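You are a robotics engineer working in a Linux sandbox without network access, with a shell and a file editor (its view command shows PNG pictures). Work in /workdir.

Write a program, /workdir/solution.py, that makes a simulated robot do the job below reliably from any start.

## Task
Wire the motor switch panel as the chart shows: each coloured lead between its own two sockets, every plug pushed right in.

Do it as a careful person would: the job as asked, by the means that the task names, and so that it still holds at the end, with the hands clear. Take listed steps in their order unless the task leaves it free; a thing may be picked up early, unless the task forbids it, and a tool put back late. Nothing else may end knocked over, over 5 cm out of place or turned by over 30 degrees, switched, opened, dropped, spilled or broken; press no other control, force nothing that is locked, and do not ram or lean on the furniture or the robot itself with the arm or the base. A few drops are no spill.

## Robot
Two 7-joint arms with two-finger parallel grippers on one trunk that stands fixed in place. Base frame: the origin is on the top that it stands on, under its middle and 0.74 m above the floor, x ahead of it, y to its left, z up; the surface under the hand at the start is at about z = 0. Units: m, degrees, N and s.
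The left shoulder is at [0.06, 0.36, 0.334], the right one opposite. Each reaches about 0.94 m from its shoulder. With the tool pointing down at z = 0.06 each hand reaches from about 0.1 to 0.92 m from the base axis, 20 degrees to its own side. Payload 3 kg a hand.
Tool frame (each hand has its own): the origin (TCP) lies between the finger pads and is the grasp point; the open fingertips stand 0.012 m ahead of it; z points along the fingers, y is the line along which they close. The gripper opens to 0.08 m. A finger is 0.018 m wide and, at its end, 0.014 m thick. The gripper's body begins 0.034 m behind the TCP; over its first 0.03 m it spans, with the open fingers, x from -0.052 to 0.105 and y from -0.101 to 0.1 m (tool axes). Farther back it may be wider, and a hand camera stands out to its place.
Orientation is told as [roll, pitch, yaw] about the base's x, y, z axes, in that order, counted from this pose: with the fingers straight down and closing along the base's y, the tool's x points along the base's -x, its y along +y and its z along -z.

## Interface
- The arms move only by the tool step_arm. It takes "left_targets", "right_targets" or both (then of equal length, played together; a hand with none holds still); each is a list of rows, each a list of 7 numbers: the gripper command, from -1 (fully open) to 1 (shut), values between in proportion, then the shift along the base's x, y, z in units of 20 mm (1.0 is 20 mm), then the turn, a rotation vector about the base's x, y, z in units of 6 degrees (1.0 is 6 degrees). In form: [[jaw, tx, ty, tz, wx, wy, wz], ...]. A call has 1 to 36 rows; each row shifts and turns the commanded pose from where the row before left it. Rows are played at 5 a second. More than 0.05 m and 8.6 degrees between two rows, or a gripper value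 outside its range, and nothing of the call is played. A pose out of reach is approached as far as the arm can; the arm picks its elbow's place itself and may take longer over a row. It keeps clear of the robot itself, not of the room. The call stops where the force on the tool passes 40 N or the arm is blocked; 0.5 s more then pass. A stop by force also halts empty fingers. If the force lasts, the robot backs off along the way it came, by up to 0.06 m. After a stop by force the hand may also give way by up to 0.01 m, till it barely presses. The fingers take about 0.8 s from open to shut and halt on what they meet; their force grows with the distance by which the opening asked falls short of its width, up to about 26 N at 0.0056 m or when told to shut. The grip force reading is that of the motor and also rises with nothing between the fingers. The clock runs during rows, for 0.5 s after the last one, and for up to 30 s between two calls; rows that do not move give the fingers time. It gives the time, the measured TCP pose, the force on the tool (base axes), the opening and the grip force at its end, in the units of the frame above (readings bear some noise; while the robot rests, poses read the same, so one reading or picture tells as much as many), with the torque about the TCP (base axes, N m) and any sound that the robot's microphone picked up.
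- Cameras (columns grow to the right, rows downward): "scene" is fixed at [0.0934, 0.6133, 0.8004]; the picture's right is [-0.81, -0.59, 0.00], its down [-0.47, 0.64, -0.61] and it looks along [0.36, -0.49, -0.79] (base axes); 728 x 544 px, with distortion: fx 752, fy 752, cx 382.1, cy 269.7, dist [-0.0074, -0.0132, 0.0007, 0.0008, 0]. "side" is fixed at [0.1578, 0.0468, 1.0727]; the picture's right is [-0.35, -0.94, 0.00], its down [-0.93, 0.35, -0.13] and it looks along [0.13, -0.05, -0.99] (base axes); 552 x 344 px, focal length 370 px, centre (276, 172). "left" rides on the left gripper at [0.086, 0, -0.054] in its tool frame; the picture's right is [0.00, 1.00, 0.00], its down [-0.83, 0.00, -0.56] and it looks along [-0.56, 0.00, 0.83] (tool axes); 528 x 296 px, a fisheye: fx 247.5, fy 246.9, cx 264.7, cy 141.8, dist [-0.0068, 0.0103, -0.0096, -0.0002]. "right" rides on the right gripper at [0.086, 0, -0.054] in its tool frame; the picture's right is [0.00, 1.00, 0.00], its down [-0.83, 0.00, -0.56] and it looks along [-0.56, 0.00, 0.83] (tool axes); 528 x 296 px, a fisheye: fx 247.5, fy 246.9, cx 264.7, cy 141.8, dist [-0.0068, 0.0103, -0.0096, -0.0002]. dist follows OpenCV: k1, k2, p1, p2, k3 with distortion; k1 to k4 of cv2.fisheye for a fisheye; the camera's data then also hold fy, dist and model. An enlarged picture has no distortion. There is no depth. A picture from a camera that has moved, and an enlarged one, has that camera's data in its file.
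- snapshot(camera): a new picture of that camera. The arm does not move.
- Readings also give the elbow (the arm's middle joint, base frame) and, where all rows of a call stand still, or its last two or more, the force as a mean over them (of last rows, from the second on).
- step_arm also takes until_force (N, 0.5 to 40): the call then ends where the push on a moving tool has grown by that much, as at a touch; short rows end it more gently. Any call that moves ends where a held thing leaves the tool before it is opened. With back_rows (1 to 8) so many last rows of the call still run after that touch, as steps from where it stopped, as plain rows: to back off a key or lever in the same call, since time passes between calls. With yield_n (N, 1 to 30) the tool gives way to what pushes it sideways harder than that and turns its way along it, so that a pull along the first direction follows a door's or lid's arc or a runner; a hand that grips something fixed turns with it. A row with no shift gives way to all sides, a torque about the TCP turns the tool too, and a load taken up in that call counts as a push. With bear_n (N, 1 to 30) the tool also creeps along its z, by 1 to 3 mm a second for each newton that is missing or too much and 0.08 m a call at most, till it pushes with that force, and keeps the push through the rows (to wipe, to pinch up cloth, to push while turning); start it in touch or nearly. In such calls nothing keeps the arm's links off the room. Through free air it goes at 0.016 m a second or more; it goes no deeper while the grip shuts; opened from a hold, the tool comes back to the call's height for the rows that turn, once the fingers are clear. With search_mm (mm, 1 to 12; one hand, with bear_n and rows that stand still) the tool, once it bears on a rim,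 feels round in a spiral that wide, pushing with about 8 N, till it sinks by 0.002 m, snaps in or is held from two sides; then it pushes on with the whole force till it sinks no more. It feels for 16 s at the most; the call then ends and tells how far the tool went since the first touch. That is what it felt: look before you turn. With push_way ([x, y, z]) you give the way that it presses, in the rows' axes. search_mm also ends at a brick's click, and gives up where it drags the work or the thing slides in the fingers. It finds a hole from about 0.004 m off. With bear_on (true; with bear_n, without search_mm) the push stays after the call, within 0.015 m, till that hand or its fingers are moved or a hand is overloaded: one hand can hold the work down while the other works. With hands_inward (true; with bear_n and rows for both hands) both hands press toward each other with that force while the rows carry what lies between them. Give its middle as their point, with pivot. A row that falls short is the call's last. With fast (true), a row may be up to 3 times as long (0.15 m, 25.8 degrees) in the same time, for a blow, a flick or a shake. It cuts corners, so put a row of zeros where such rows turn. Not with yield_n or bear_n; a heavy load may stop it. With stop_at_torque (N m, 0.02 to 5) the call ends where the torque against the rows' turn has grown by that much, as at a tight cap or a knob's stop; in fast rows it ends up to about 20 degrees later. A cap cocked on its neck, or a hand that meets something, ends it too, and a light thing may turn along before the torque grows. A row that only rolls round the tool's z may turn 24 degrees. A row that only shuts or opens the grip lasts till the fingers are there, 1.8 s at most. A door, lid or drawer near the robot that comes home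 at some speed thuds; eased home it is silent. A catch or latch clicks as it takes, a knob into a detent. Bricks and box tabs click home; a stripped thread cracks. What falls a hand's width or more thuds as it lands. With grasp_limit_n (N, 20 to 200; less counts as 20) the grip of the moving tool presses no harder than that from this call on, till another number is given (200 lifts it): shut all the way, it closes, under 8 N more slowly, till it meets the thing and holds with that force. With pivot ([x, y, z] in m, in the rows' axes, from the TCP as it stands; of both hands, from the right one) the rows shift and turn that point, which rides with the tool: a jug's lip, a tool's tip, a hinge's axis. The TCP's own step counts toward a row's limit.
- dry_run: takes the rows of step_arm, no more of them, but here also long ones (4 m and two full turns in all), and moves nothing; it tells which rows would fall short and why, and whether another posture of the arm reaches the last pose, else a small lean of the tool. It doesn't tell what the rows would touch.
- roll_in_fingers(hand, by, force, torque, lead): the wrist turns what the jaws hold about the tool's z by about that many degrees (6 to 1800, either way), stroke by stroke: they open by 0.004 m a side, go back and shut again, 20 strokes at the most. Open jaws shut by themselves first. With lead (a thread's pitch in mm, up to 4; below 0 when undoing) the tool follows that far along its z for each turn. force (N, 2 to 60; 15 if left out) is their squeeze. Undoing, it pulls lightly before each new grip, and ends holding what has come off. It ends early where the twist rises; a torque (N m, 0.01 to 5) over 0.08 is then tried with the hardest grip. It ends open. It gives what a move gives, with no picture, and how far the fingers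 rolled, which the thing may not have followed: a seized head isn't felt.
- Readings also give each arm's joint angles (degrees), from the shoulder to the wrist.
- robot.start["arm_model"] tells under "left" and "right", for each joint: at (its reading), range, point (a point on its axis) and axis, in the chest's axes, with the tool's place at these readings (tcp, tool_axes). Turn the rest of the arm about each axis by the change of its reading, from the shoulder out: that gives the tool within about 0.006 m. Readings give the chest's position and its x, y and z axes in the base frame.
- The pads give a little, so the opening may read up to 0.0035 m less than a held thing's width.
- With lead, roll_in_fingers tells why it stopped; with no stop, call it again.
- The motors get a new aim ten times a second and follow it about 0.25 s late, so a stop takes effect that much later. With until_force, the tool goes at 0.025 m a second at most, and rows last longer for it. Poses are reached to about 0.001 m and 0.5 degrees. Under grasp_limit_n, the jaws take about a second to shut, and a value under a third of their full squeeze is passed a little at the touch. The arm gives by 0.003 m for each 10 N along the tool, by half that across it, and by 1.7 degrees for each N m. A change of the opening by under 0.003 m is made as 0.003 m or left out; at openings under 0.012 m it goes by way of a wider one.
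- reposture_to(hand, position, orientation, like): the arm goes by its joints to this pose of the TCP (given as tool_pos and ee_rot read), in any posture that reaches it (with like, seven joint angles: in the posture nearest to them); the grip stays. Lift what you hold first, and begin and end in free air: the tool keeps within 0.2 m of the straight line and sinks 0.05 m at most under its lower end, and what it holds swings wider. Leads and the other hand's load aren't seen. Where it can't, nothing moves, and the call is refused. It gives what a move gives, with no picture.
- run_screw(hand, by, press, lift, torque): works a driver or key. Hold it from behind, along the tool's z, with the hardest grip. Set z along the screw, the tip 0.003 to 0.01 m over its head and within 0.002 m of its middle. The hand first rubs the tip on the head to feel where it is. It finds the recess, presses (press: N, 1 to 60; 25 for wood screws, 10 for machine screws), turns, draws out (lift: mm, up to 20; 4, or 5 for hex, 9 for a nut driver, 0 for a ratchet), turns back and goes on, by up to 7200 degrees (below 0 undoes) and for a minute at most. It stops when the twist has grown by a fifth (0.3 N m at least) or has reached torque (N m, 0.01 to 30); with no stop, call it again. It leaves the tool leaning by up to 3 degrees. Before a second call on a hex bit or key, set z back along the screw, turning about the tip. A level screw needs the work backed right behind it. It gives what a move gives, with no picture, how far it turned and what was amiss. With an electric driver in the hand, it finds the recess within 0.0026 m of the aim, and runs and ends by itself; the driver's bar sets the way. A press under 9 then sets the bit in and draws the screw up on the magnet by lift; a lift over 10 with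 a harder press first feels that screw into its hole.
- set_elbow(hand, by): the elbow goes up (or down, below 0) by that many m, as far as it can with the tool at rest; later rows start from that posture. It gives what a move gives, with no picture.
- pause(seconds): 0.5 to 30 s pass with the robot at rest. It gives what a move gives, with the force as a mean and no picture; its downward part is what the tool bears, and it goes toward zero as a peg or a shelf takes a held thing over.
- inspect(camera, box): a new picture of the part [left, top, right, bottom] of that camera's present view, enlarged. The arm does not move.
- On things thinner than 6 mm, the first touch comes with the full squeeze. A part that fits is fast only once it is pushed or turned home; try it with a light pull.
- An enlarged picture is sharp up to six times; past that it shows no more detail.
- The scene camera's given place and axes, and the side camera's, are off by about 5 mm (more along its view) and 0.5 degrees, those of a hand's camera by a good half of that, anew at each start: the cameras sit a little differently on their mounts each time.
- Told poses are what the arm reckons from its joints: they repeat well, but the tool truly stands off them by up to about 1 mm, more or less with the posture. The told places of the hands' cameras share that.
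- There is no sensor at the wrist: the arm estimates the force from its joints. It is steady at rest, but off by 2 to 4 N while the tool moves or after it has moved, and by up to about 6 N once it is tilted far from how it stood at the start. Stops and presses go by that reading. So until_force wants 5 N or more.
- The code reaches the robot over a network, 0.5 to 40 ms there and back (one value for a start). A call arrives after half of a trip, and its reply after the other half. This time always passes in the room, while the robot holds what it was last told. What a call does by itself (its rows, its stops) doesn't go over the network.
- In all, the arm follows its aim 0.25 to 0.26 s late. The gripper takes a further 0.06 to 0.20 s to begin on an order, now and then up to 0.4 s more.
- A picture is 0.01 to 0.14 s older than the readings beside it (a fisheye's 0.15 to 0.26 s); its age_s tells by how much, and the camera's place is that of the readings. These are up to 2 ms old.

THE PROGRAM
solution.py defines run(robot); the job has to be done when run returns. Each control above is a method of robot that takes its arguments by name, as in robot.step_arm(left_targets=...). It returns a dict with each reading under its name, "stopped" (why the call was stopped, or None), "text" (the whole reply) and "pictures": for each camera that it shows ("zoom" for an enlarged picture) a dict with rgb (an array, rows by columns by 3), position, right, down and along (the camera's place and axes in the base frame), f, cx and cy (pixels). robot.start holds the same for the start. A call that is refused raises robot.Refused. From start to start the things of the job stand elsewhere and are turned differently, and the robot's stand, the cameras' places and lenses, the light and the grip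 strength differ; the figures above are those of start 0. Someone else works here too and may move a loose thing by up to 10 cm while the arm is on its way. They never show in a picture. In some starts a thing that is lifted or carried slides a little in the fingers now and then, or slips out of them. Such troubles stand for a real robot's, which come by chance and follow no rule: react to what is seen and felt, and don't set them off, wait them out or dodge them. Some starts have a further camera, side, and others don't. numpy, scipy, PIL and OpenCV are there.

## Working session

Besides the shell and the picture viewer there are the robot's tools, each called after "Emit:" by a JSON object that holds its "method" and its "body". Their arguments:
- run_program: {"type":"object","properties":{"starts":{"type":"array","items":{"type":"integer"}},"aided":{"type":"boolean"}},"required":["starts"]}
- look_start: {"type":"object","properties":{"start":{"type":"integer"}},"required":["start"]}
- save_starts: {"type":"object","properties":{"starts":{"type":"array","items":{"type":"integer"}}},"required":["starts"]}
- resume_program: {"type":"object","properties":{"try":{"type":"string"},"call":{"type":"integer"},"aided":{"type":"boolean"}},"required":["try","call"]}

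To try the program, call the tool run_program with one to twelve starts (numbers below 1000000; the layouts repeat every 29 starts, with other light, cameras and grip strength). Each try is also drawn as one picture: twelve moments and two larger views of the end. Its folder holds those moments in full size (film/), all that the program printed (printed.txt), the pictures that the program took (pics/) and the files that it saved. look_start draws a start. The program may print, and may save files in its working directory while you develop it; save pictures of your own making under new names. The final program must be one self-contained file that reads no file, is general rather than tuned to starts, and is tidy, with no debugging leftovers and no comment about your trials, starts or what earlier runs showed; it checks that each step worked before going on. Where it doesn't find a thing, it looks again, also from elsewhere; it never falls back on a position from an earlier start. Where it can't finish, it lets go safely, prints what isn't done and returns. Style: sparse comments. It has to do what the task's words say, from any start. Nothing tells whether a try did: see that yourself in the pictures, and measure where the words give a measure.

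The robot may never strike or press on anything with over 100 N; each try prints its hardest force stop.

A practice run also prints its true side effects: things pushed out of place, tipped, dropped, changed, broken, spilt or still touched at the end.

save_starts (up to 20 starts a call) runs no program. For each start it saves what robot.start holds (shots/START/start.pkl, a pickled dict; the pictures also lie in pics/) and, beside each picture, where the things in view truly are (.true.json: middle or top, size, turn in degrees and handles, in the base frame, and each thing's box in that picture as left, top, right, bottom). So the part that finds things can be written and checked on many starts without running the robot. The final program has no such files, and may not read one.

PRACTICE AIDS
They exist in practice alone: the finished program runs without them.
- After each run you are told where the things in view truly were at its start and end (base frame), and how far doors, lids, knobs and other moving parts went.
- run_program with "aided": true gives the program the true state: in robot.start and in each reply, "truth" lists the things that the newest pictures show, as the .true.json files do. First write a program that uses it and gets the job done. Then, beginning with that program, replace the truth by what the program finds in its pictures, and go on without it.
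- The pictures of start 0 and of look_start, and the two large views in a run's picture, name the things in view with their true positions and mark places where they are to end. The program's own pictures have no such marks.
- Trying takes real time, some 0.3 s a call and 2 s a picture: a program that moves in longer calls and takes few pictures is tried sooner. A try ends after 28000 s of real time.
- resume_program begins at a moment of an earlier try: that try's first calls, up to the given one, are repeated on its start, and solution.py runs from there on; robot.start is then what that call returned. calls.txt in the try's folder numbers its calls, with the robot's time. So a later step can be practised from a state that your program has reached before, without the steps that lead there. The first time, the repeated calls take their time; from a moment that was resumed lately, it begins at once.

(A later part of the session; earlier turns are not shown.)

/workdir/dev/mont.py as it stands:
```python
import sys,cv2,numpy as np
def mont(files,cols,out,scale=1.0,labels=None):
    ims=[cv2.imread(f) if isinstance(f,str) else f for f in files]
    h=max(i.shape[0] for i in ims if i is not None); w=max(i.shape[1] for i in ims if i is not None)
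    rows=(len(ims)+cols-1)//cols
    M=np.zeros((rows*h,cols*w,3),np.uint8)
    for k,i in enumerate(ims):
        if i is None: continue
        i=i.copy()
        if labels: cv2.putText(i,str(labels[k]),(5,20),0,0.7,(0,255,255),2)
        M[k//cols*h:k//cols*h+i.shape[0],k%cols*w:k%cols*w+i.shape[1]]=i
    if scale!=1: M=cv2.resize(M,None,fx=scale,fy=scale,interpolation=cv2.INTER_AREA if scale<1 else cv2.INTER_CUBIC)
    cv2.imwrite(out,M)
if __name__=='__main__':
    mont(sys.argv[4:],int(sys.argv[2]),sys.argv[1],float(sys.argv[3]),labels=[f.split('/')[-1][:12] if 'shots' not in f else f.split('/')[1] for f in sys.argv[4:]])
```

View /workdir/tmp/a.png

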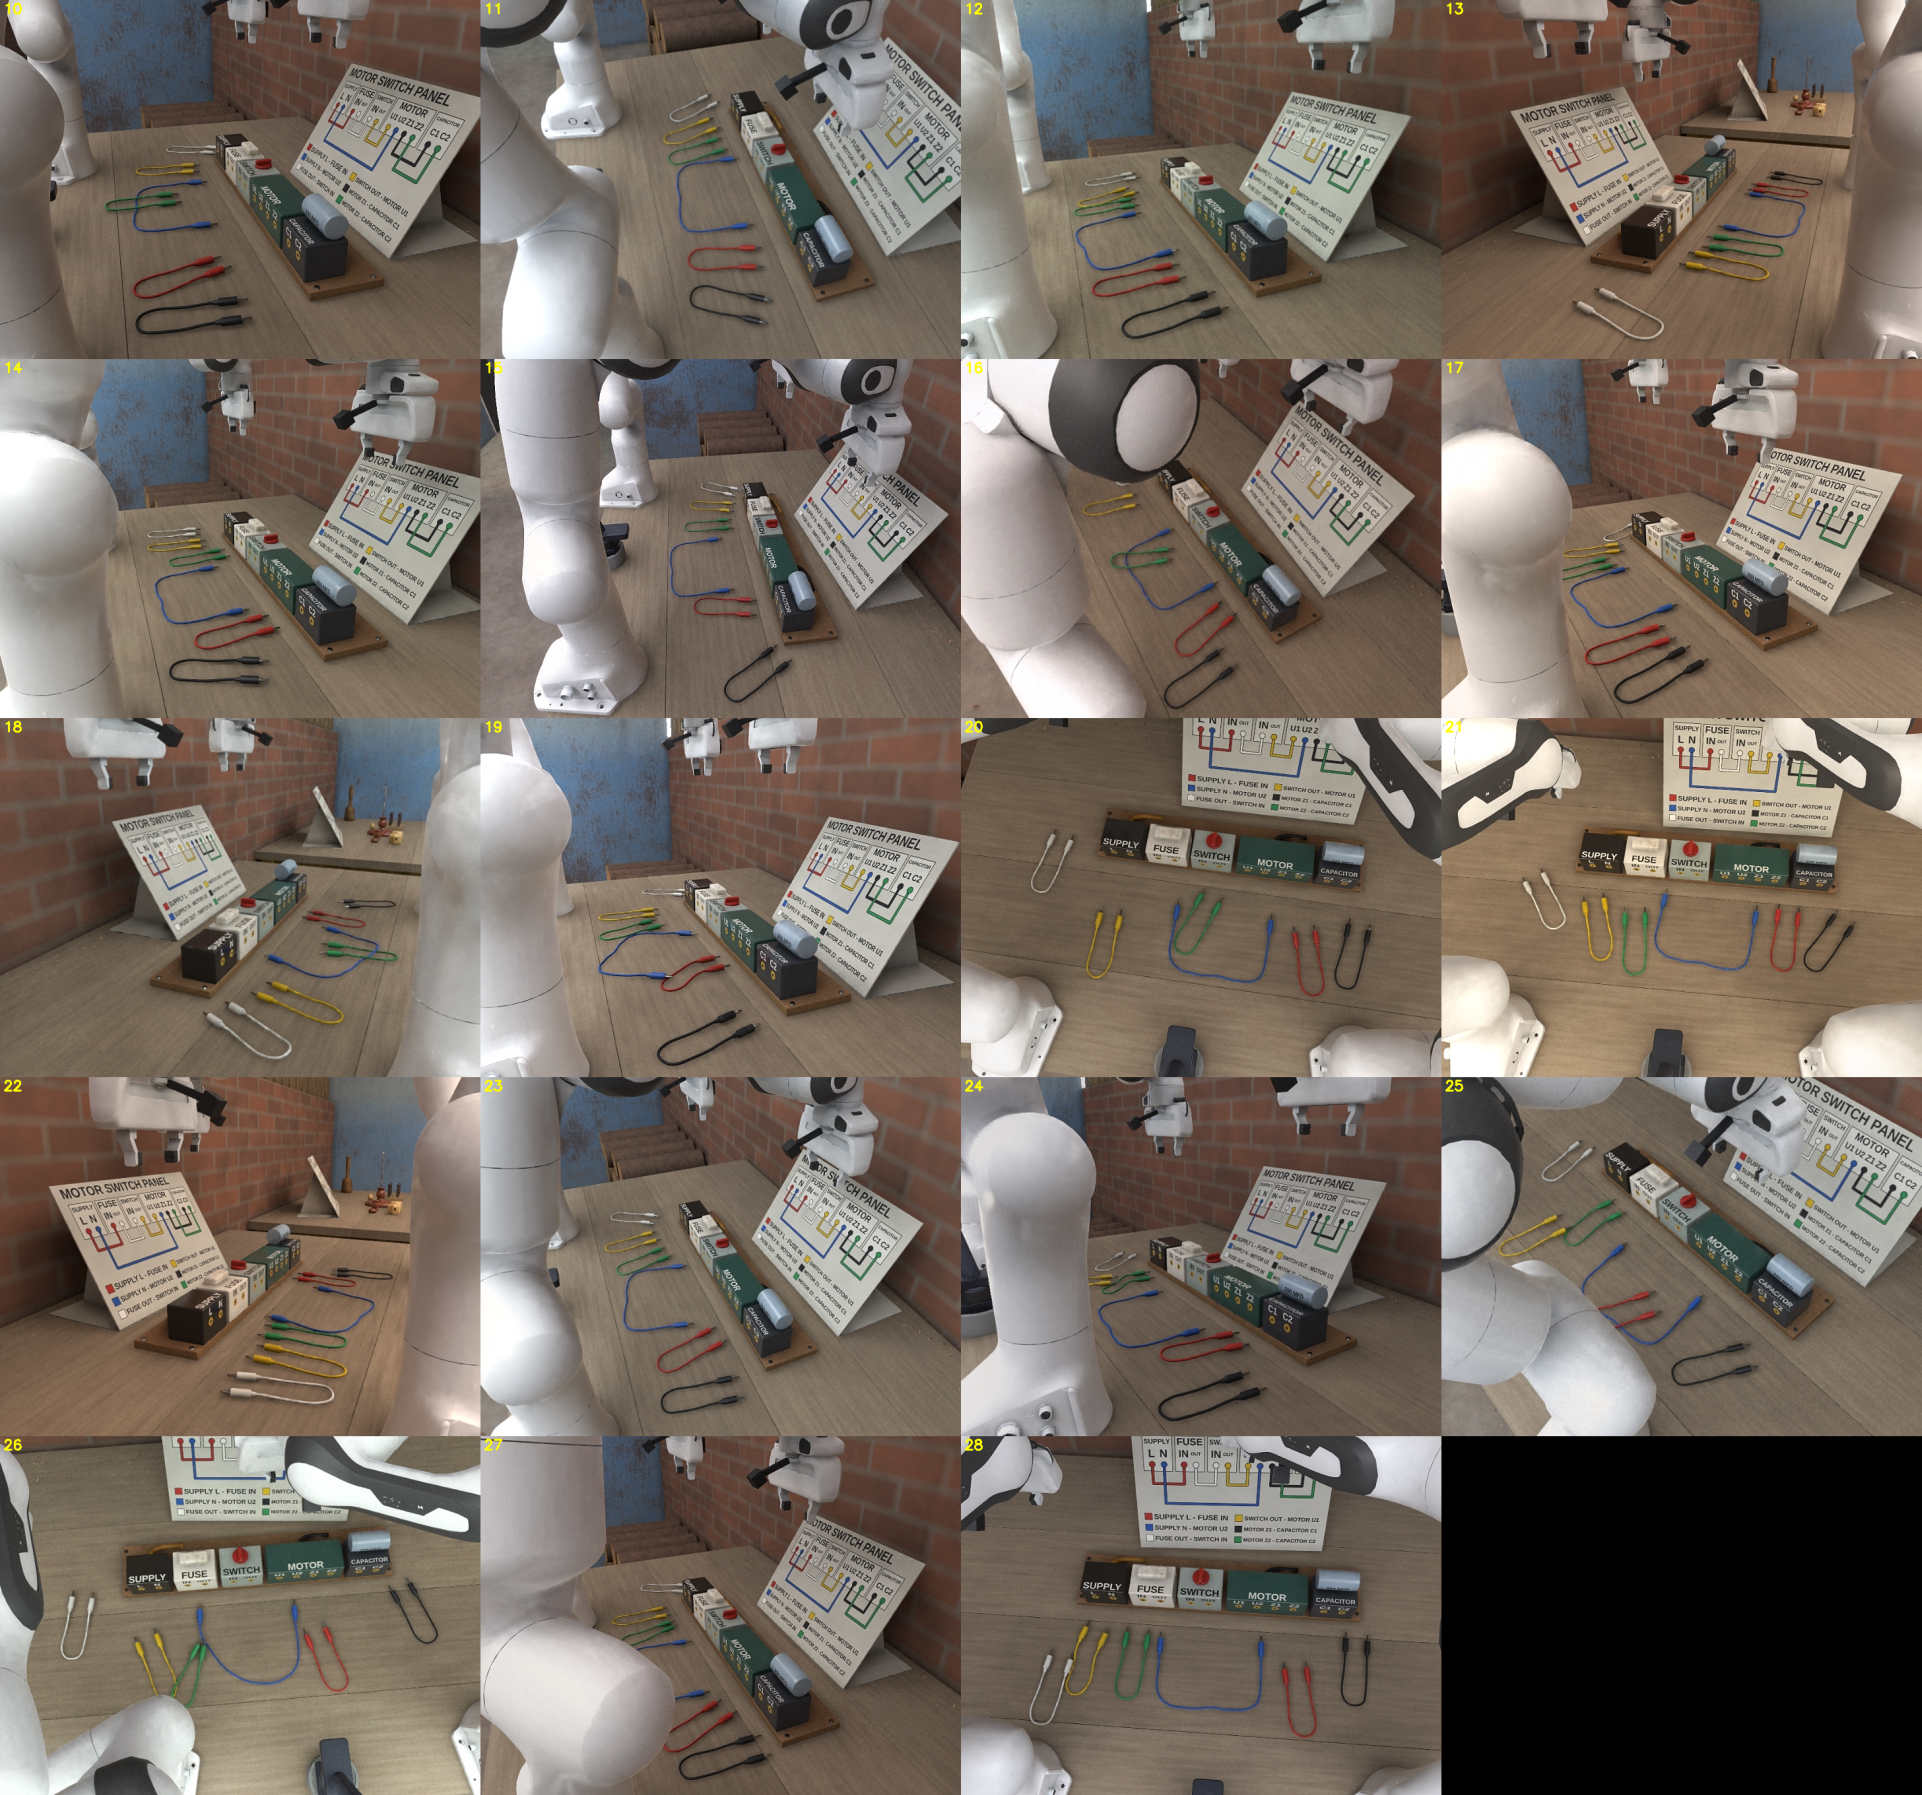

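View /workdir/tmp/b.png

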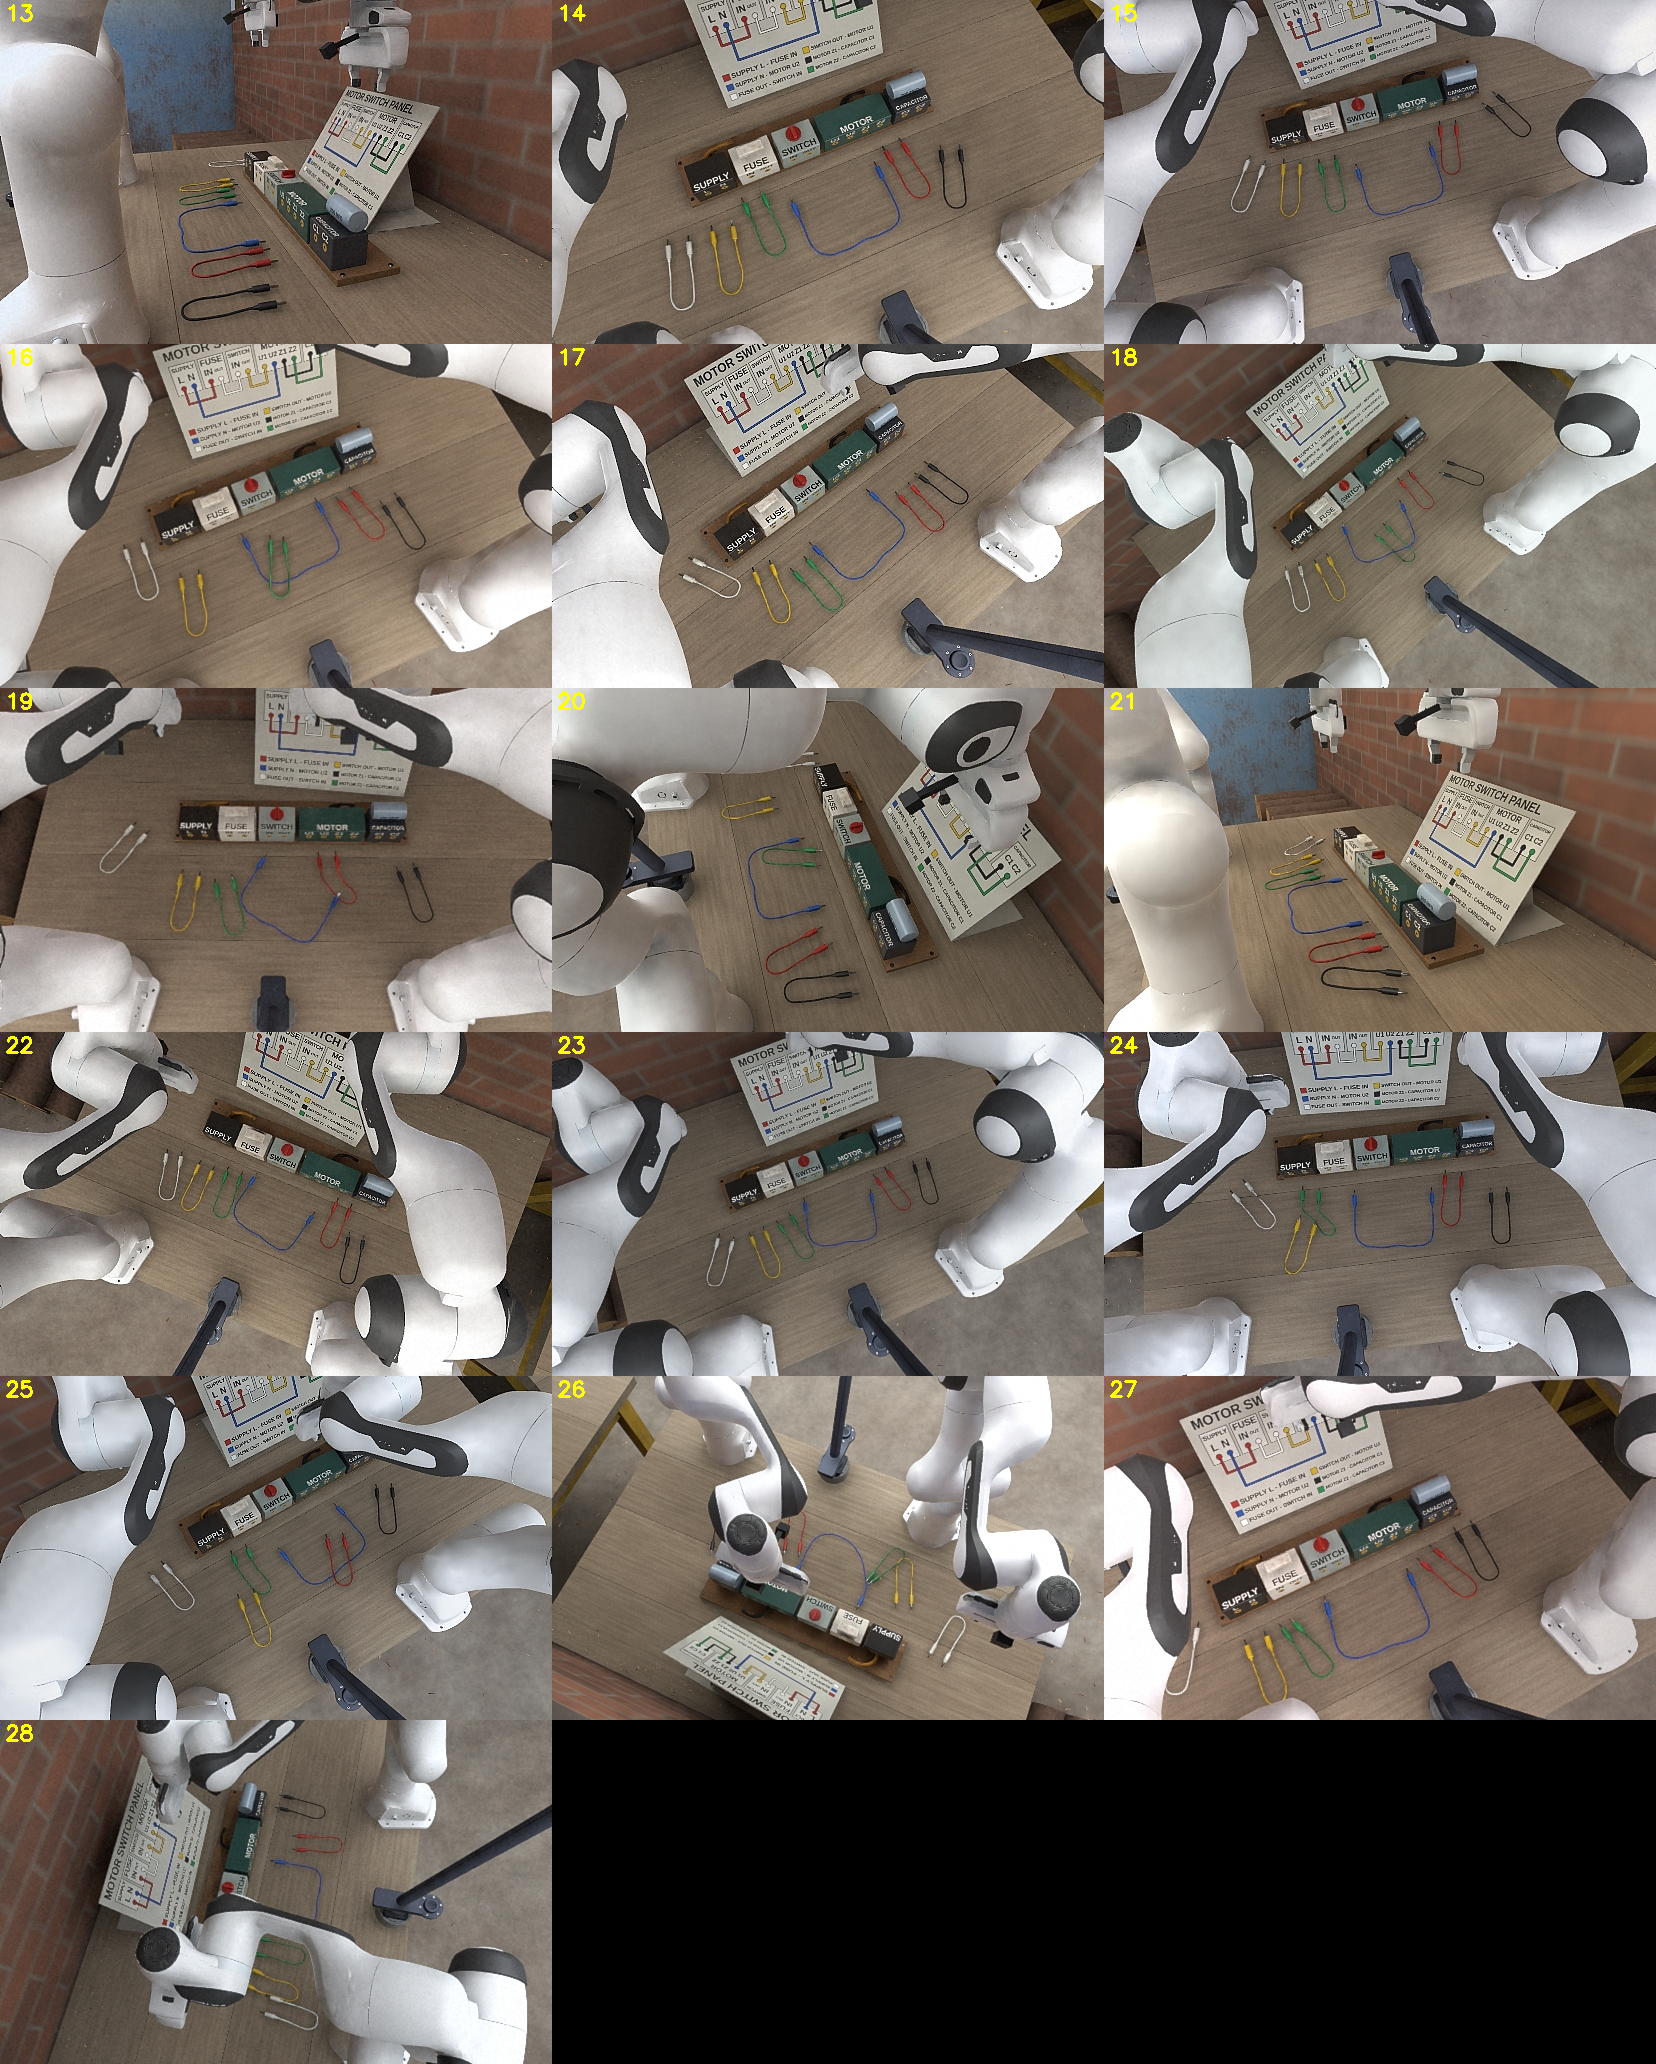

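```bash
cd /workdir; cat > dev/base.py <<'E'
import numpy as np, cv2, pickle
from scipy.spatial.transform import Rotation as Rot
R0=np.diag([-1.,1,-1])
def rot(rpy): return Rot.from_euler('xyz',rpy,degrees=True).as_matrix()@R0
class B:
    def __init__(s,robot):
        s.r=robot; s.last=robot.start; s.jaw={'left':-1,'right':-1}; s.log=[]
    def pose(s,h): return np.array(s.last[h+'_tool_pos']),rot(s.last[h+'_ee_rot'])
    def keep(s,tag,r):
        s.log.append((tag,r)); return r
    def rows(s,h,p,R,step=0.03,turn=7):
        p0,R_=s.pose(h); d=np.array(p)-p0; w=Rot.from_matrix(R@R_.T).as_rotvec(degrees=True)
        n=int(max(1,np.ceil(np.linalg.norm(d)/step),np.ceil(np.linalg.norm(w)/turn)))
        return [[s.jaw[h],*(d/n/0.02),*(w/n/6)]]*n
    def step(s,h,rows,**k):
        rows=[[float(v) for v in r] for r in rows]
        for i in range(0,len(rows),36):
            s.last=s.r.step_arm(**{h+'_targets':rows[i:i+36]},**k)
            if s.last['stopped']: print('STOP',s.last['stopped']); break
        r=s.last
        print(h,r['time_s'],r[h+'_tool_pos'],r[h+'_ee_rot'],r[h+'_force'],r[h+'_ft_torque'],r[h+'_gripper_width'],r[h+'_gripper_force'],list(r.get('pictures',{})))
        return r
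    def go(s,h,p,rpy,step=0.03,**k): return s.step(h,s.rows(h,p,rot(rpy),step),**k)
    def grip(s,h,w,**k):
        s.jaw[h]=1-2*w/0.08
        return s.step(h,[[s.jaw[h],0,0,0,0,0,0]],**k)
    def snap(s,c,tag=''): return s.keep(tag,s.r.snapshot(camera=c))
    def zoom(s,c,box,tag=''): return s.keep(tag,s.r.inspect(camera=c,box=[int(b) for b in box]))
    def save(s): pickle.dump(s.log,open('log.pkl','wb'))
E
cat > dev/e1.py <<'E'
def run(robot):
    b=B(robot)
    b.go('left',[0.40,0.45,0.3],[0,0,0])
    b.go('right',[0.42,-0.15,0.30],[0,0,0]); r=b.snap('right'); print(r['text']); print(r.keys())
    b.go('right',[0.36,0.0,0.25],[0,15,0]); b.snap('right')
    b.go('right',[0.36,0.0,0.14],[0,-20,0]); b.snap('right')
    r=b.zoom('right',[132,74,396,222]); print(r['text']); print({k:(v if k!='rgb' else v.shape) for k,v in r['pictures']['zoom'].items()})
    r=b.zoom('right',[0,0,528,296]); print({k:(v if k!='rgb' else v.shape) for k,v in r['pictures']['zoom'].items()})
    for y in (0.15,0.0,-0.1,-0.22):
        b.go('right',[0.40,y,0.08],[0,-20,0]); b.snap('right'); b.zoom('right',[176,60,352,236])
    b.go('right',[0.40,-0.1,0.10],[0,-20,0])
    b.go('right',[0.34,-0.1,0.10],[0,0,0]); b.grip('right',0.012); b.snap('right'); b.snap('scene'); b.zoom('scene',[400,0,728,250]); b.snap('side')
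    b.save()
E
cat dev/base.py dev/e1.py > solution.py
```

```text
(no output)
```

Emit:
{"method": "run_program", "body": {"starts": [0], "aided": true}}

```text
start 0: the program ran to its end; ended at 18 s after 28 calls; force stops 0; side effects: none; picture: runs/003_start0/film.png
truly, at the start (base frame, m): yellow link lead middle [0.267, 0.234, 0.003]; yellow plug middle [0.35, 0.254, 0.006], turned -92.0 degrees; yellow plug middle [0.348, 0.208, 0.006], turned -92.0 degrees; green link lead middle [0.247, 0.145, 0.003]; green plug middle [0.332, 0.151, 0.006], turned -102.0 degrees; green plug middle [0.323, 0.106, 0.006], turned -101.0 degrees; blue link lead middle [0.26, -0.023, 0.003]; blue plug middle [0.379, 0.068, 0.006], turned -99.0 degrees; blue plug middle [0.345, -0.145, 0.006], turned -99.0 degrees; red link lead middle [0.246, -0.251, 0.003]; red plug middle [0.32, -0.208, 0.006], turned -75.0 degrees; red plug middle [0.332, -0.252, 0.006], turned -75.0 degrees; black link lead middle [0.299, -0.327, 0.003]; black plug middle [0.385, -0.325, 0.006], turned -103.0 degrees; black plug middle [0.374, -0.369, 0.006], turned -103.0 degrees; white link lead middle [0.304, 0.38, 0.003]
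truly, at the end (base frame, m): yellow link lead middle [0.267, 0.234, 0.003]; yellow plug middle [0.35, 0.254, 0.006], turned -92.0 degrees; yellow plug middle [0.348, 0.208, 0.006], turned -92.0 degrees; green link lead middle [0.247, 0.145, 0.003]; green plug middle [0.332, 0.151, 0.006], turned -102.0 degrees; green plug middle [0.323, 0.106, 0.006], turned -101.0 degrees; blue link lead middle [0.26, -0.023, 0.003]; blue plug middle [0.379, 0.068, 0.006], turned -99.0 degrees; blue plug middle [0.345, -0.145, 0.006], turned -99.0 degrees; red link lead middle [0.246, -0.251, 0.003]; red plug middle [0.32, -0.208, 0.006], turned -75.0 degrees; red plug middle [0.332, -0.252, 0.006], turned -75.0 degrees; black link lead middle [0.299, -0.327, 0.003]; black plug middle [0.385, -0.325, 0.006], turned -103.0 degrees; black plug middle [0.374, -0.369, 0.006], turned -103.0 degrees; white link lead middle [0.304, 0.38, 0.003]
left 1.7 [0.4003, 0.4504, 0.2997] [-0.1, -0.1, 0.0] [1.9, -0.2, -0.5] [0.15, 0.24, 0.01] 0.0799 0.0 []
right 3.9 [0.4194, -0.1497, 0.2999] [0.0, -0.2, 0.1] [-0.1, 0.1, 0.2] [0.07, 0.02, 0.11] 0.0799 0.1 []
taken
dict_keys(['stopped', 'text', 'taken', 'truth', 'pictures'])
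right 5.7 [0.3604, 0.0005, 0.2507] [-0.2, 15.2, -0.2] [-0.3, -0.1, -0.6] [0.0, 0.06, -0.01] 0.0799 0.1 []
right 7.4 [0.3598, 0.0002, 0.1401] [0.3, -20.4, 0.1] [-1.9, -0.4, -0.6] [0.17, -0.26, 0.12] 0.0799 0.1 []
1.73 times; it has an f, cx and cy of its own
{'position': array([0.2611, 0.0004, 0.1605]), 'right': array([-0.004,  1.   ,  0.003]), 'down': array([ 5.803e-01, -2.000e-04,  8.144e-01]), 'along': array([ 0.8144,  0.0049, -0.5803]), 'f': 427.8, 'cx': 265.5, 'cy': 250.6, 'age_s': 0.188, 'rgb': (528, 528, 3)}
{'position': array([0.2611, 0.0004, 0.1605]), 'right': array([-0.0042,  1.    ,  0.0029]), 'down': array([0.5805, 0.    , 0.8143]), 'along': array([ 0.8143,  0.0051, -0.5805]), 'f': 123.1, 'cx': 263.8, 'cy': 263.8, 'age_s': 0.174, 'rgb': (528, 528, 3)}
right 9.2 [0.4009, 0.1494, 0.0797] [-0.5, -19.6, 0.0] [-0.6, -1.5, -0.6] [0.19, -0.17, 0.14] 0.0799 0.0 []
right 10.7 [0.3992, -0.0005, 0.0802] [0.4, -20.2, 0.1] [0.6, 0.7, -0.7] [0.06, 0.07, 0.08] 0.0799 0.0 []
right 12.1 [0.3998, -0.1002, 0.0807] [0.2, -19.9, -0.3] [-0.3, 0.9, -0.5] [0.18, 0.03, 0.0] 0.0799 0.0 []
right 13.6 [0.4008, -0.2194, 0.0796] [-0.2, -19.9, 0.2] [0.1, 0.1, -1.1] [0.12, 0.0, 0.15] 0.0799 0.0 []
right 15.3 [0.3995, -0.0995, 0.0999] [-0.1, -20.0, -0.1] [-1.3, -1.5, -0.1] [0.23, -0.13, 0.09] 0.0799 0.0 []
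right 16.4 [0.3396, -0.1005, 0.0999] [0.0, -0.3, 0.1] [-0.4, 0.0, 0.0] [0.11, 0.08, 0.07] 0.0799 0.1 []
right 17.9 [0.3399, -0.1005, 0.1] [0.2, -0.2, 0.1] [-0.2, 0.1, 0.0] [0.11, 0.08, 0.08] 0.0122 0.0 []
```

```bash
cd /workdir; ls -R runs/003_start0 | head -80; cat runs/003_start0/calls.txt | cut -c1-200; python3 dev/mont.py tmp/a.png 4 1 $(ls runs/003_start0/pics/*.png | grep -v 000_ | head -16)
```

```text
runs/003_start0:
calls.txt
film
film.png
log.pkl
pics
printed.txt
solution.py

runs/003_start0/film:
00_0s.png
01_0s.png
02_6s.png
03_6s.png
04_11s.png
05_11s.png
06_16s.png
07_16s.png
08_18s.png
09_18s.png
10_18s.png
11_18s.png

runs/003_start0/pics:
000_left.json
000_left.png
000_right.json
000_right.png
000_scene.json
000_scene.png
000_side.json
000_side.png
003_right.json
003_right.png
006_right.json
006_right.png
008_right.json
008_right.png
009_zoom.json
009_zoom.png
010_zoom.json
010_zoom.png
012_right.json
012_right.png
013_zoom.json
013_zoom.png
016_right.json
016_right.png
017_zoom.json
017_zoom.png
019_right.json
019_right.png
020_zoom.json
020_zoom.png
022_right.json
022_right.png
023_zoom.json
023_zoom.png
028_right.json
028_right.png
029_scene.json
029_scene.png
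030_zoom.json
030_zoom.png
031_side.json
031_side.png
1 1.7 s step_arm
2 3.9 s step_arm
3 3.9 s snapshot
4 5.7 s step_arm
5 5.7 s snapshot
6 7.4 s step_arm
7 7.5 s snapshot
8 7.5 s inspect
9 7.5 s inspect
10 9.2 s step_arm
11 9.2 s snapshot
12 9.2 s inspect
13 10.7 s step_arm
14 10.8 s snapshot
15 10.8 s inspect
16 12.1 s step_arm
17 12.1 s snapshot
18 12.1 s inspect
19 13.6 s step_arm
20 13.6 s snapshot
21 13.6 s inspect
22 15.3 s step_arm
23 16.4 s step_arm
24 17.9 s step_arm
25 17.9 s snapshot
26 17.9 s snapshot
27 18.0 s inspect
28 18.0 s snapshot
```

View /workdir/tmp/a.png

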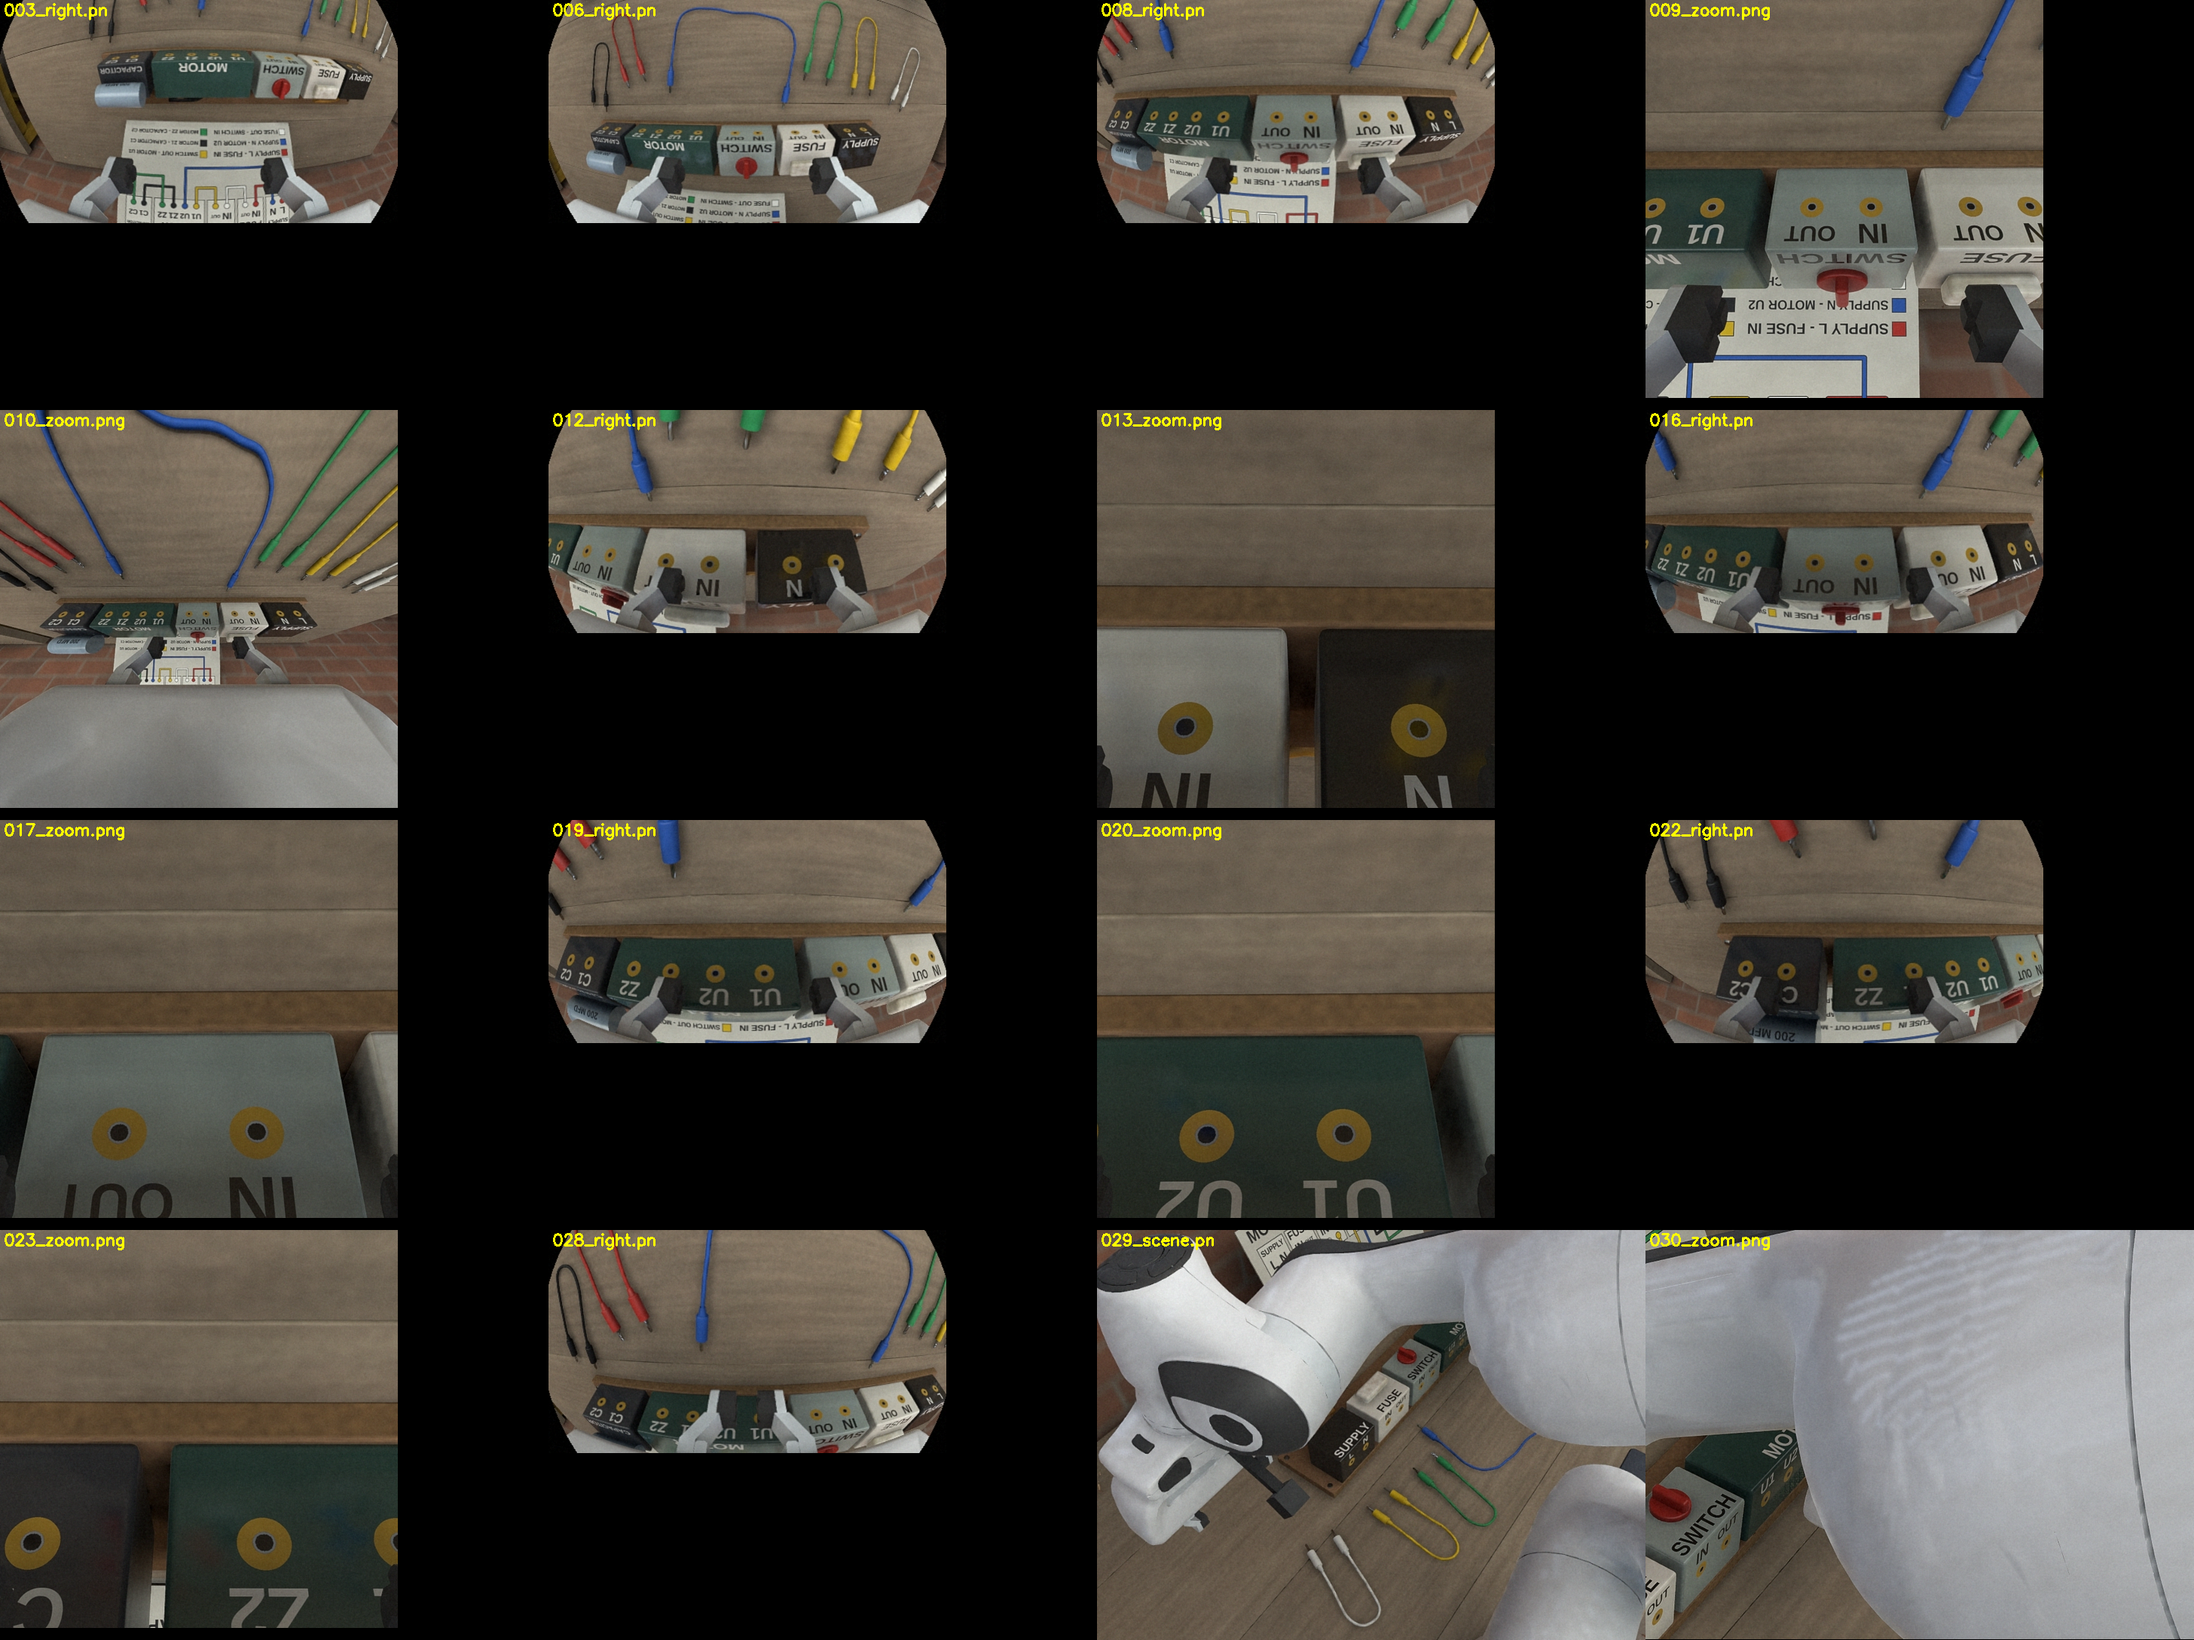

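```bash
cd /workdir; cat > dev/geo.py <<'E'
import numpy as np, cv2, pickle
def axes(p): return np.array([p['right'],p['down'],p['along']],float)
def project(p,P):
    q=(np.asarray(P,float)-p['position'])@axes(p).T
    x,y,z=q[...,0],q[...,1],q[...,2]
    if p.get('model')=='fisheye':
        r=np.hypot(x,y)+1e-12; t=np.arctan2(r,z); k=p['dist']
        td=t*(1+k[0]*t**2+k[1]*t**4+k[2]*t**6+k[3]*t**8); u,v=x*td/r,y*td/r
    else:
        u,v=x/z,y/z
        if p.get('model')=='radial':
            k1,k2,p1,p2,k3=p['dist']; r2=u*u+v*v; g=1+k1*r2+k2*r2**2+k3*r2**3
            u,v=u*g+2*p1*u*v+p2*(r2+2*u*u),v*g+p1*(r2+2*v*v)+2*p2*u*v
    return np.stack([p['f']*u+p['cx'],p.get('fy',p['f'])*v+p['cy']],-1)
def ray(p,uv):
    uv=np.asarray(uv,float); u=(uv[...,0]-p['cx'])/p['f']; v=(uv[...,1]-p['cy'])/p.get('fy',p['f'])
    if p.get('model')=='fisheye':
        td=np.hypot(u,v)+1e-12; t=td.copy(); k=p['dist']
        for _ in range(8): t=td/(1+k[0]*t**2+k[1]*t**4+k[2]*t**6+k[3]*t**8)
        d=np.stack([u/td*np.sin(t),v/td*np.sin(t),np.cos(t)],-1)
    else:
        d=np.stack([u,v,np.ones_like(u)],-1); d/=np.linalg.norm(d,axis=-1,keepdims=True)
    return d@axes(p)
def pics(run):
    return [(t,c,p) for t,r in pickle.load(open(run+'/log.pkl','rb')) for c,p in r['pictures'].items()]
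def tri(obs):
    A=np.zeros((3,3)); b=np.zeros(3)
    for o,d in obs:
        M=np.eye(3)-np.outer(d,d); A+=M; b+=M@o
    X=np.linalg.solve(A,b)
    return X,[np.linalg.norm(np.cross(X-o,d)) for o,d in obs]
def save(f,rgb): cv2.imwrite(f,np.ascontiguousarray(rgb[...,::-1]) if rgb.ndim==3 else rgb)
E
cat > tmp/t.py <<'E'
import sys; sys.path.insert(0,'dev')
from geo import *
np.set_printoptions(precision=4,suppress=True)
P=pics('runs/003_start0')
obs=[]
for k,(t,c,p) in enumerate(P):
    if c in('scene','side') or k>=len(P)-2: continue
    hsv=cv2.cvtColor(p['rgb'],cv2.COLOR_RGB2HSV)
    m=((hsv[...,0]>16)&(hsv[...,0]<30)&(hsv[...,1]>150)&(hsv[...,2]>50)).astype(np.uint8)
    cs,h=cv2.findContours(m,cv2.RETR_CCOMP,cv2.CHAIN_APPROX_NONE)
    for cc,hh in zip(cs,h[0]):
        if hh[3]<0 and hh[2]>=0 and len(cc)>15:
            e=cv2.fitEllipse(cc)
            if abs(cv2.contourArea(cc)/(np.pi*e[1][0]*e[1][1]/4)-1)>0.05: continue
            d=ray(p,e[0]); o=p['position']; X=o+d*(0.04-o[2])/d[2]
            obs.append((k,o,d,X,max(e[1])/p['f']))
ys=[]
import itertools
from scipy.cluster.hierarchy import fcluster,linkage
Y=np.array([[ (o+d*(0.466-o[0])/d[0])[1]] for k,o,d,X,s in obs])
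L=fcluster(linkage(Y,'single'),0.008,'distance')
for l in sorted(set(L),key=lambda l:-Y[L==l].mean()):
    oo=[obs[i] for i in range(len(obs)) if L[i]==l]
    if len(oo)>1:
        X,r=tri([(o[1],o[2]) for o in oo]); print(X,[o[0] for o in oo],np.array(r)*1000,np.array([o[4]*np.linalg.norm(X-o[1]) for o in oo]))
E
python3 tmp/t.py
```

```text
[0.3014 0.1504 0.1017] [5, 6] [0.0219 0.0219] [0.0001 0.    ]
[0.4452 0.126  0.0437] [3, 7] [0.1462 0.1465] [0.0189 0.0142]
[0.3026 0.1503 0.1012] [5, 6] [0.0217 0.0217] [0.0001 0.0001]
[0.4463 0.0859 0.0433] [2, 3, 7] [0.301  0.5058 0.2999] [0.0129 0.0169 0.0143]
[0.4346 0.0147 0.048 ] [9, 13] [1.0781 1.0783] [0.0131 0.0115]
[0.4448 0.0173 0.0445] [2, 3, 7, 8] [0.6029 1.1033 1.3323 0.4399] [0.0132 0.0145 0.0145 0.0165]
[ 0.4624 -0.0092  0.0359] [5, 9, 13] [2.8685 2.3405 5.0626] [0.016  0.0154 0.0145]
[ 0.4403 -0.0222  0.0469] [2, 3, 7, 8] [0.988  1.4312 1.6439 0.7572] [0.013  0.0144 0.0139 0.0162]
[ 0.3021 -0.0991  0.1017] [9, 10] [0.0513 0.0513] [0.0001 0.0001]
[ 0.467  -0.1019  0.0333] [2, 3, 7, 11] [3.8706 3.8098 5.8664 2.497 ] [0.015  0.0186 0.0165 0.0165]
[ 0.3019 -0.0993  0.1017] [9, 10] [0.0612 0.0612] [0.0001 0.0001]
[ 0.4651 -0.152   0.0364] [7, 11] [0.8892 0.8892] [0.0164 0.0158]
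[ 0.4283 -0.1595  0.0515] [9, 13] [0.3853 0.3856] [0.0124 0.0124]
[ 0.3011 -0.219   0.1015] [11, 12] [0.0479 0.0479] [0.0001 0.0001]
[ 0.4291 -0.1961  0.0517] [9, 13] [0.5715 0.5716] [0.0126 0.0123]
[ 0.2997 -0.2181  0.102 ] [11, 12] [0.0498 0.0498] [0.0002 0.0003]
```

```bash
cd /workdir; sed -i 's/0.466-o/0.445-o/; s/hsv\[...,0\]>16)/hsv[...,0]>15)/; s/>0.05: continue/>0.08: continue/' tmp/t.py; cat >> tmp/t.py <<'E'
print()
for k,o,d,X,s in obs:
    Q=o+d*(0.445-o[0])/d[0]; print(k,P[k][1],Q,round(s*np.linalg.norm(Q-o),4))
E
python3 tmp/t.py; python3 - <<'E'
import cv2
a=cv2.imread('/workdir/runs/003_start0/pics/009_zoom.png'); b=cv2.imread('/workdir/runs/003_start0/pics/028_right.png')
import numpy as np
a=cv2.resize(a,None,fx=2,fy=2,interpolation=cv2.INTER_CUBIC); b=cv2.resize(b[100:,164:364],(1056*200//196,1056),interpolation=cv2.INTER_CUBIC)
cv2.imwrite('/workdir/tmp/a.png',np.hstack([a,b]))
E
```

```text
[0.3014 0.1504 0.1017] [5, 6] [0.0219 0.0219] [0.0001 0.    ]
[0.437  0.1193 0.0484] [3, 5, 6, 7] [1.252  0.5246 0.913  1.6684] [0.018  0.0135 0.0162 0.0134]
[0.4463 0.0859 0.0433] [2, 3, 7] [0.301  0.5058 0.2999] [0.0129 0.0169 0.0143]
[0.438  0.0167 0.0475] [2, 3, 5, 7, 8, 9, 13] [0.9836 1.5697 0.7856 1.5268 0.498  0.1434 2.2772] [0.0128 0.014  0.0134 0.0138 0.0157 0.0134 0.0117]
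[ 0.4376 -0.0218  0.0477] [2, 3, 7, 8, 9, 13] [1.204  1.7668 1.5256 0.717  0.4974 2.2603] [0.0129 0.0142 0.0137 0.0159 0.0131 0.0128]
[ 0.4384 -0.0865  0.0479] [2, 3, 7, 9, 10, 11] [1.1095 1.4685 1.9025 0.5233 0.5576 1.5159] [0.013  0.0161 0.0136 0.0137 0.0155 0.0132]
[ 0.4382 -0.1251  0.0481] [3, 7, 9, 10, 11] [2.1091 1.4242 0.6337 0.6934 1.3238] [0.0163 0.0136 0.0138 0.016  0.0134]
[ 0.437  -0.1632  0.0471] [9, 11, 13] [1.2767 0.3801 1.1026] [0.0133 0.0131 0.013 ]
[ 0.4368 -0.2013  0.0478] [9, 11, 12, 13] [1.3585 0.3957 0.0472 1.2847] [0.0134 0.0137 0.0154 0.0129]
[ 0.2997 -0.2181  0.102 ] [11, 12] [0.0498 0.0498] [0.0002 0.0003]

2 right [0.445  0.085  0.0439] 0.0128
2 right [0.445  0.0179 0.044 ] 0.0132
2 right [ 0.445  -0.0217  0.044 ] 0.0134
2 right [ 0.445  -0.0885  0.0444] 0.0134
3 zoom [ 0.445  -0.0882  0.0448] 0.0166
3 zoom [ 0.445  -0.1272  0.0447] 0.0168
3 zoom [0.445  0.0185 0.0444] 0.0145
3 zoom [ 0.445  -0.0213  0.0445] 0.0147
3 zoom [0.445  0.1259 0.0439] 0.0189
3 zoom [0.445  0.0858 0.0441] 0.0168
5 right [0.445  0.118  0.0456] 0.0142
5 right [0.445  0.1859 0.0457] 0.0157
5 right [0.445  0.0101 0.0456] 0.0141
6 zoom [0.445 0.185 0.046] 0.0178
6 zoom [0.445  0.1167 0.0459] 0.0172
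7 right [0.445  0.016  0.0443] 0.0145
7 right [ 0.445  -0.0246  0.0446] 0.0145
7 right [ 0.445 -0.093  0.045] 0.0144
7 right [0.445  0.0848 0.0439] 0.0141
7 right [ 0.445  -0.1332  0.0452] 0.0144
7 right [0.445  0.1256 0.0437] 0.0142
8 zoom [ 0.445  -0.0237  0.045 ] 0.0168
8 zoom [0.445  0.017  0.0447] 0.0165
9 right [ 0.445  -0.1269  0.0457] 0.0145
9 right [ 0.445  -0.0865  0.0453] 0.0144
9 right [ 0.445  -0.1671  0.0453] 0.014
9 right [ 0.445  -0.0182  0.045 ] 0.0137
9 right [ 0.445  -0.2076  0.046 ] 0.0141
9 right [0.445  0.0224 0.0448] 0.0141
10 zoom [ 0.445  -0.1265  0.0461] 0.0168
10 zoom [ 0.445  -0.086   0.0459] 0.0162
11 right [ 0.445  -0.2006  0.0442] 0.0145
11 right [ 0.445  -0.1601  0.0436] 0.0139
11 right [ 0.445  -0.2686  0.0445] 0.0148
11 right [ 0.445  -0.1197  0.0439] 0.0142
11 right [ 0.445  -0.3089  0.0445] 0.0145
11 right [ 0.445  -0.0792  0.0437] 0.0139
12 zoom [ 0.445  -0.2003  0.0446] 0.0164
12 zoom [ 0.445  -0.2684  0.0448] 0.0183
13 right [ 0.445  -0.1655  0.0413] 0.0136
13 right [ 0.445  -0.0177  0.0407] 0.0134
13 right [ 0.445  -0.2053  0.0417] 0.0134
13 right [0.445  0.0223 0.0408] 0.0123
```

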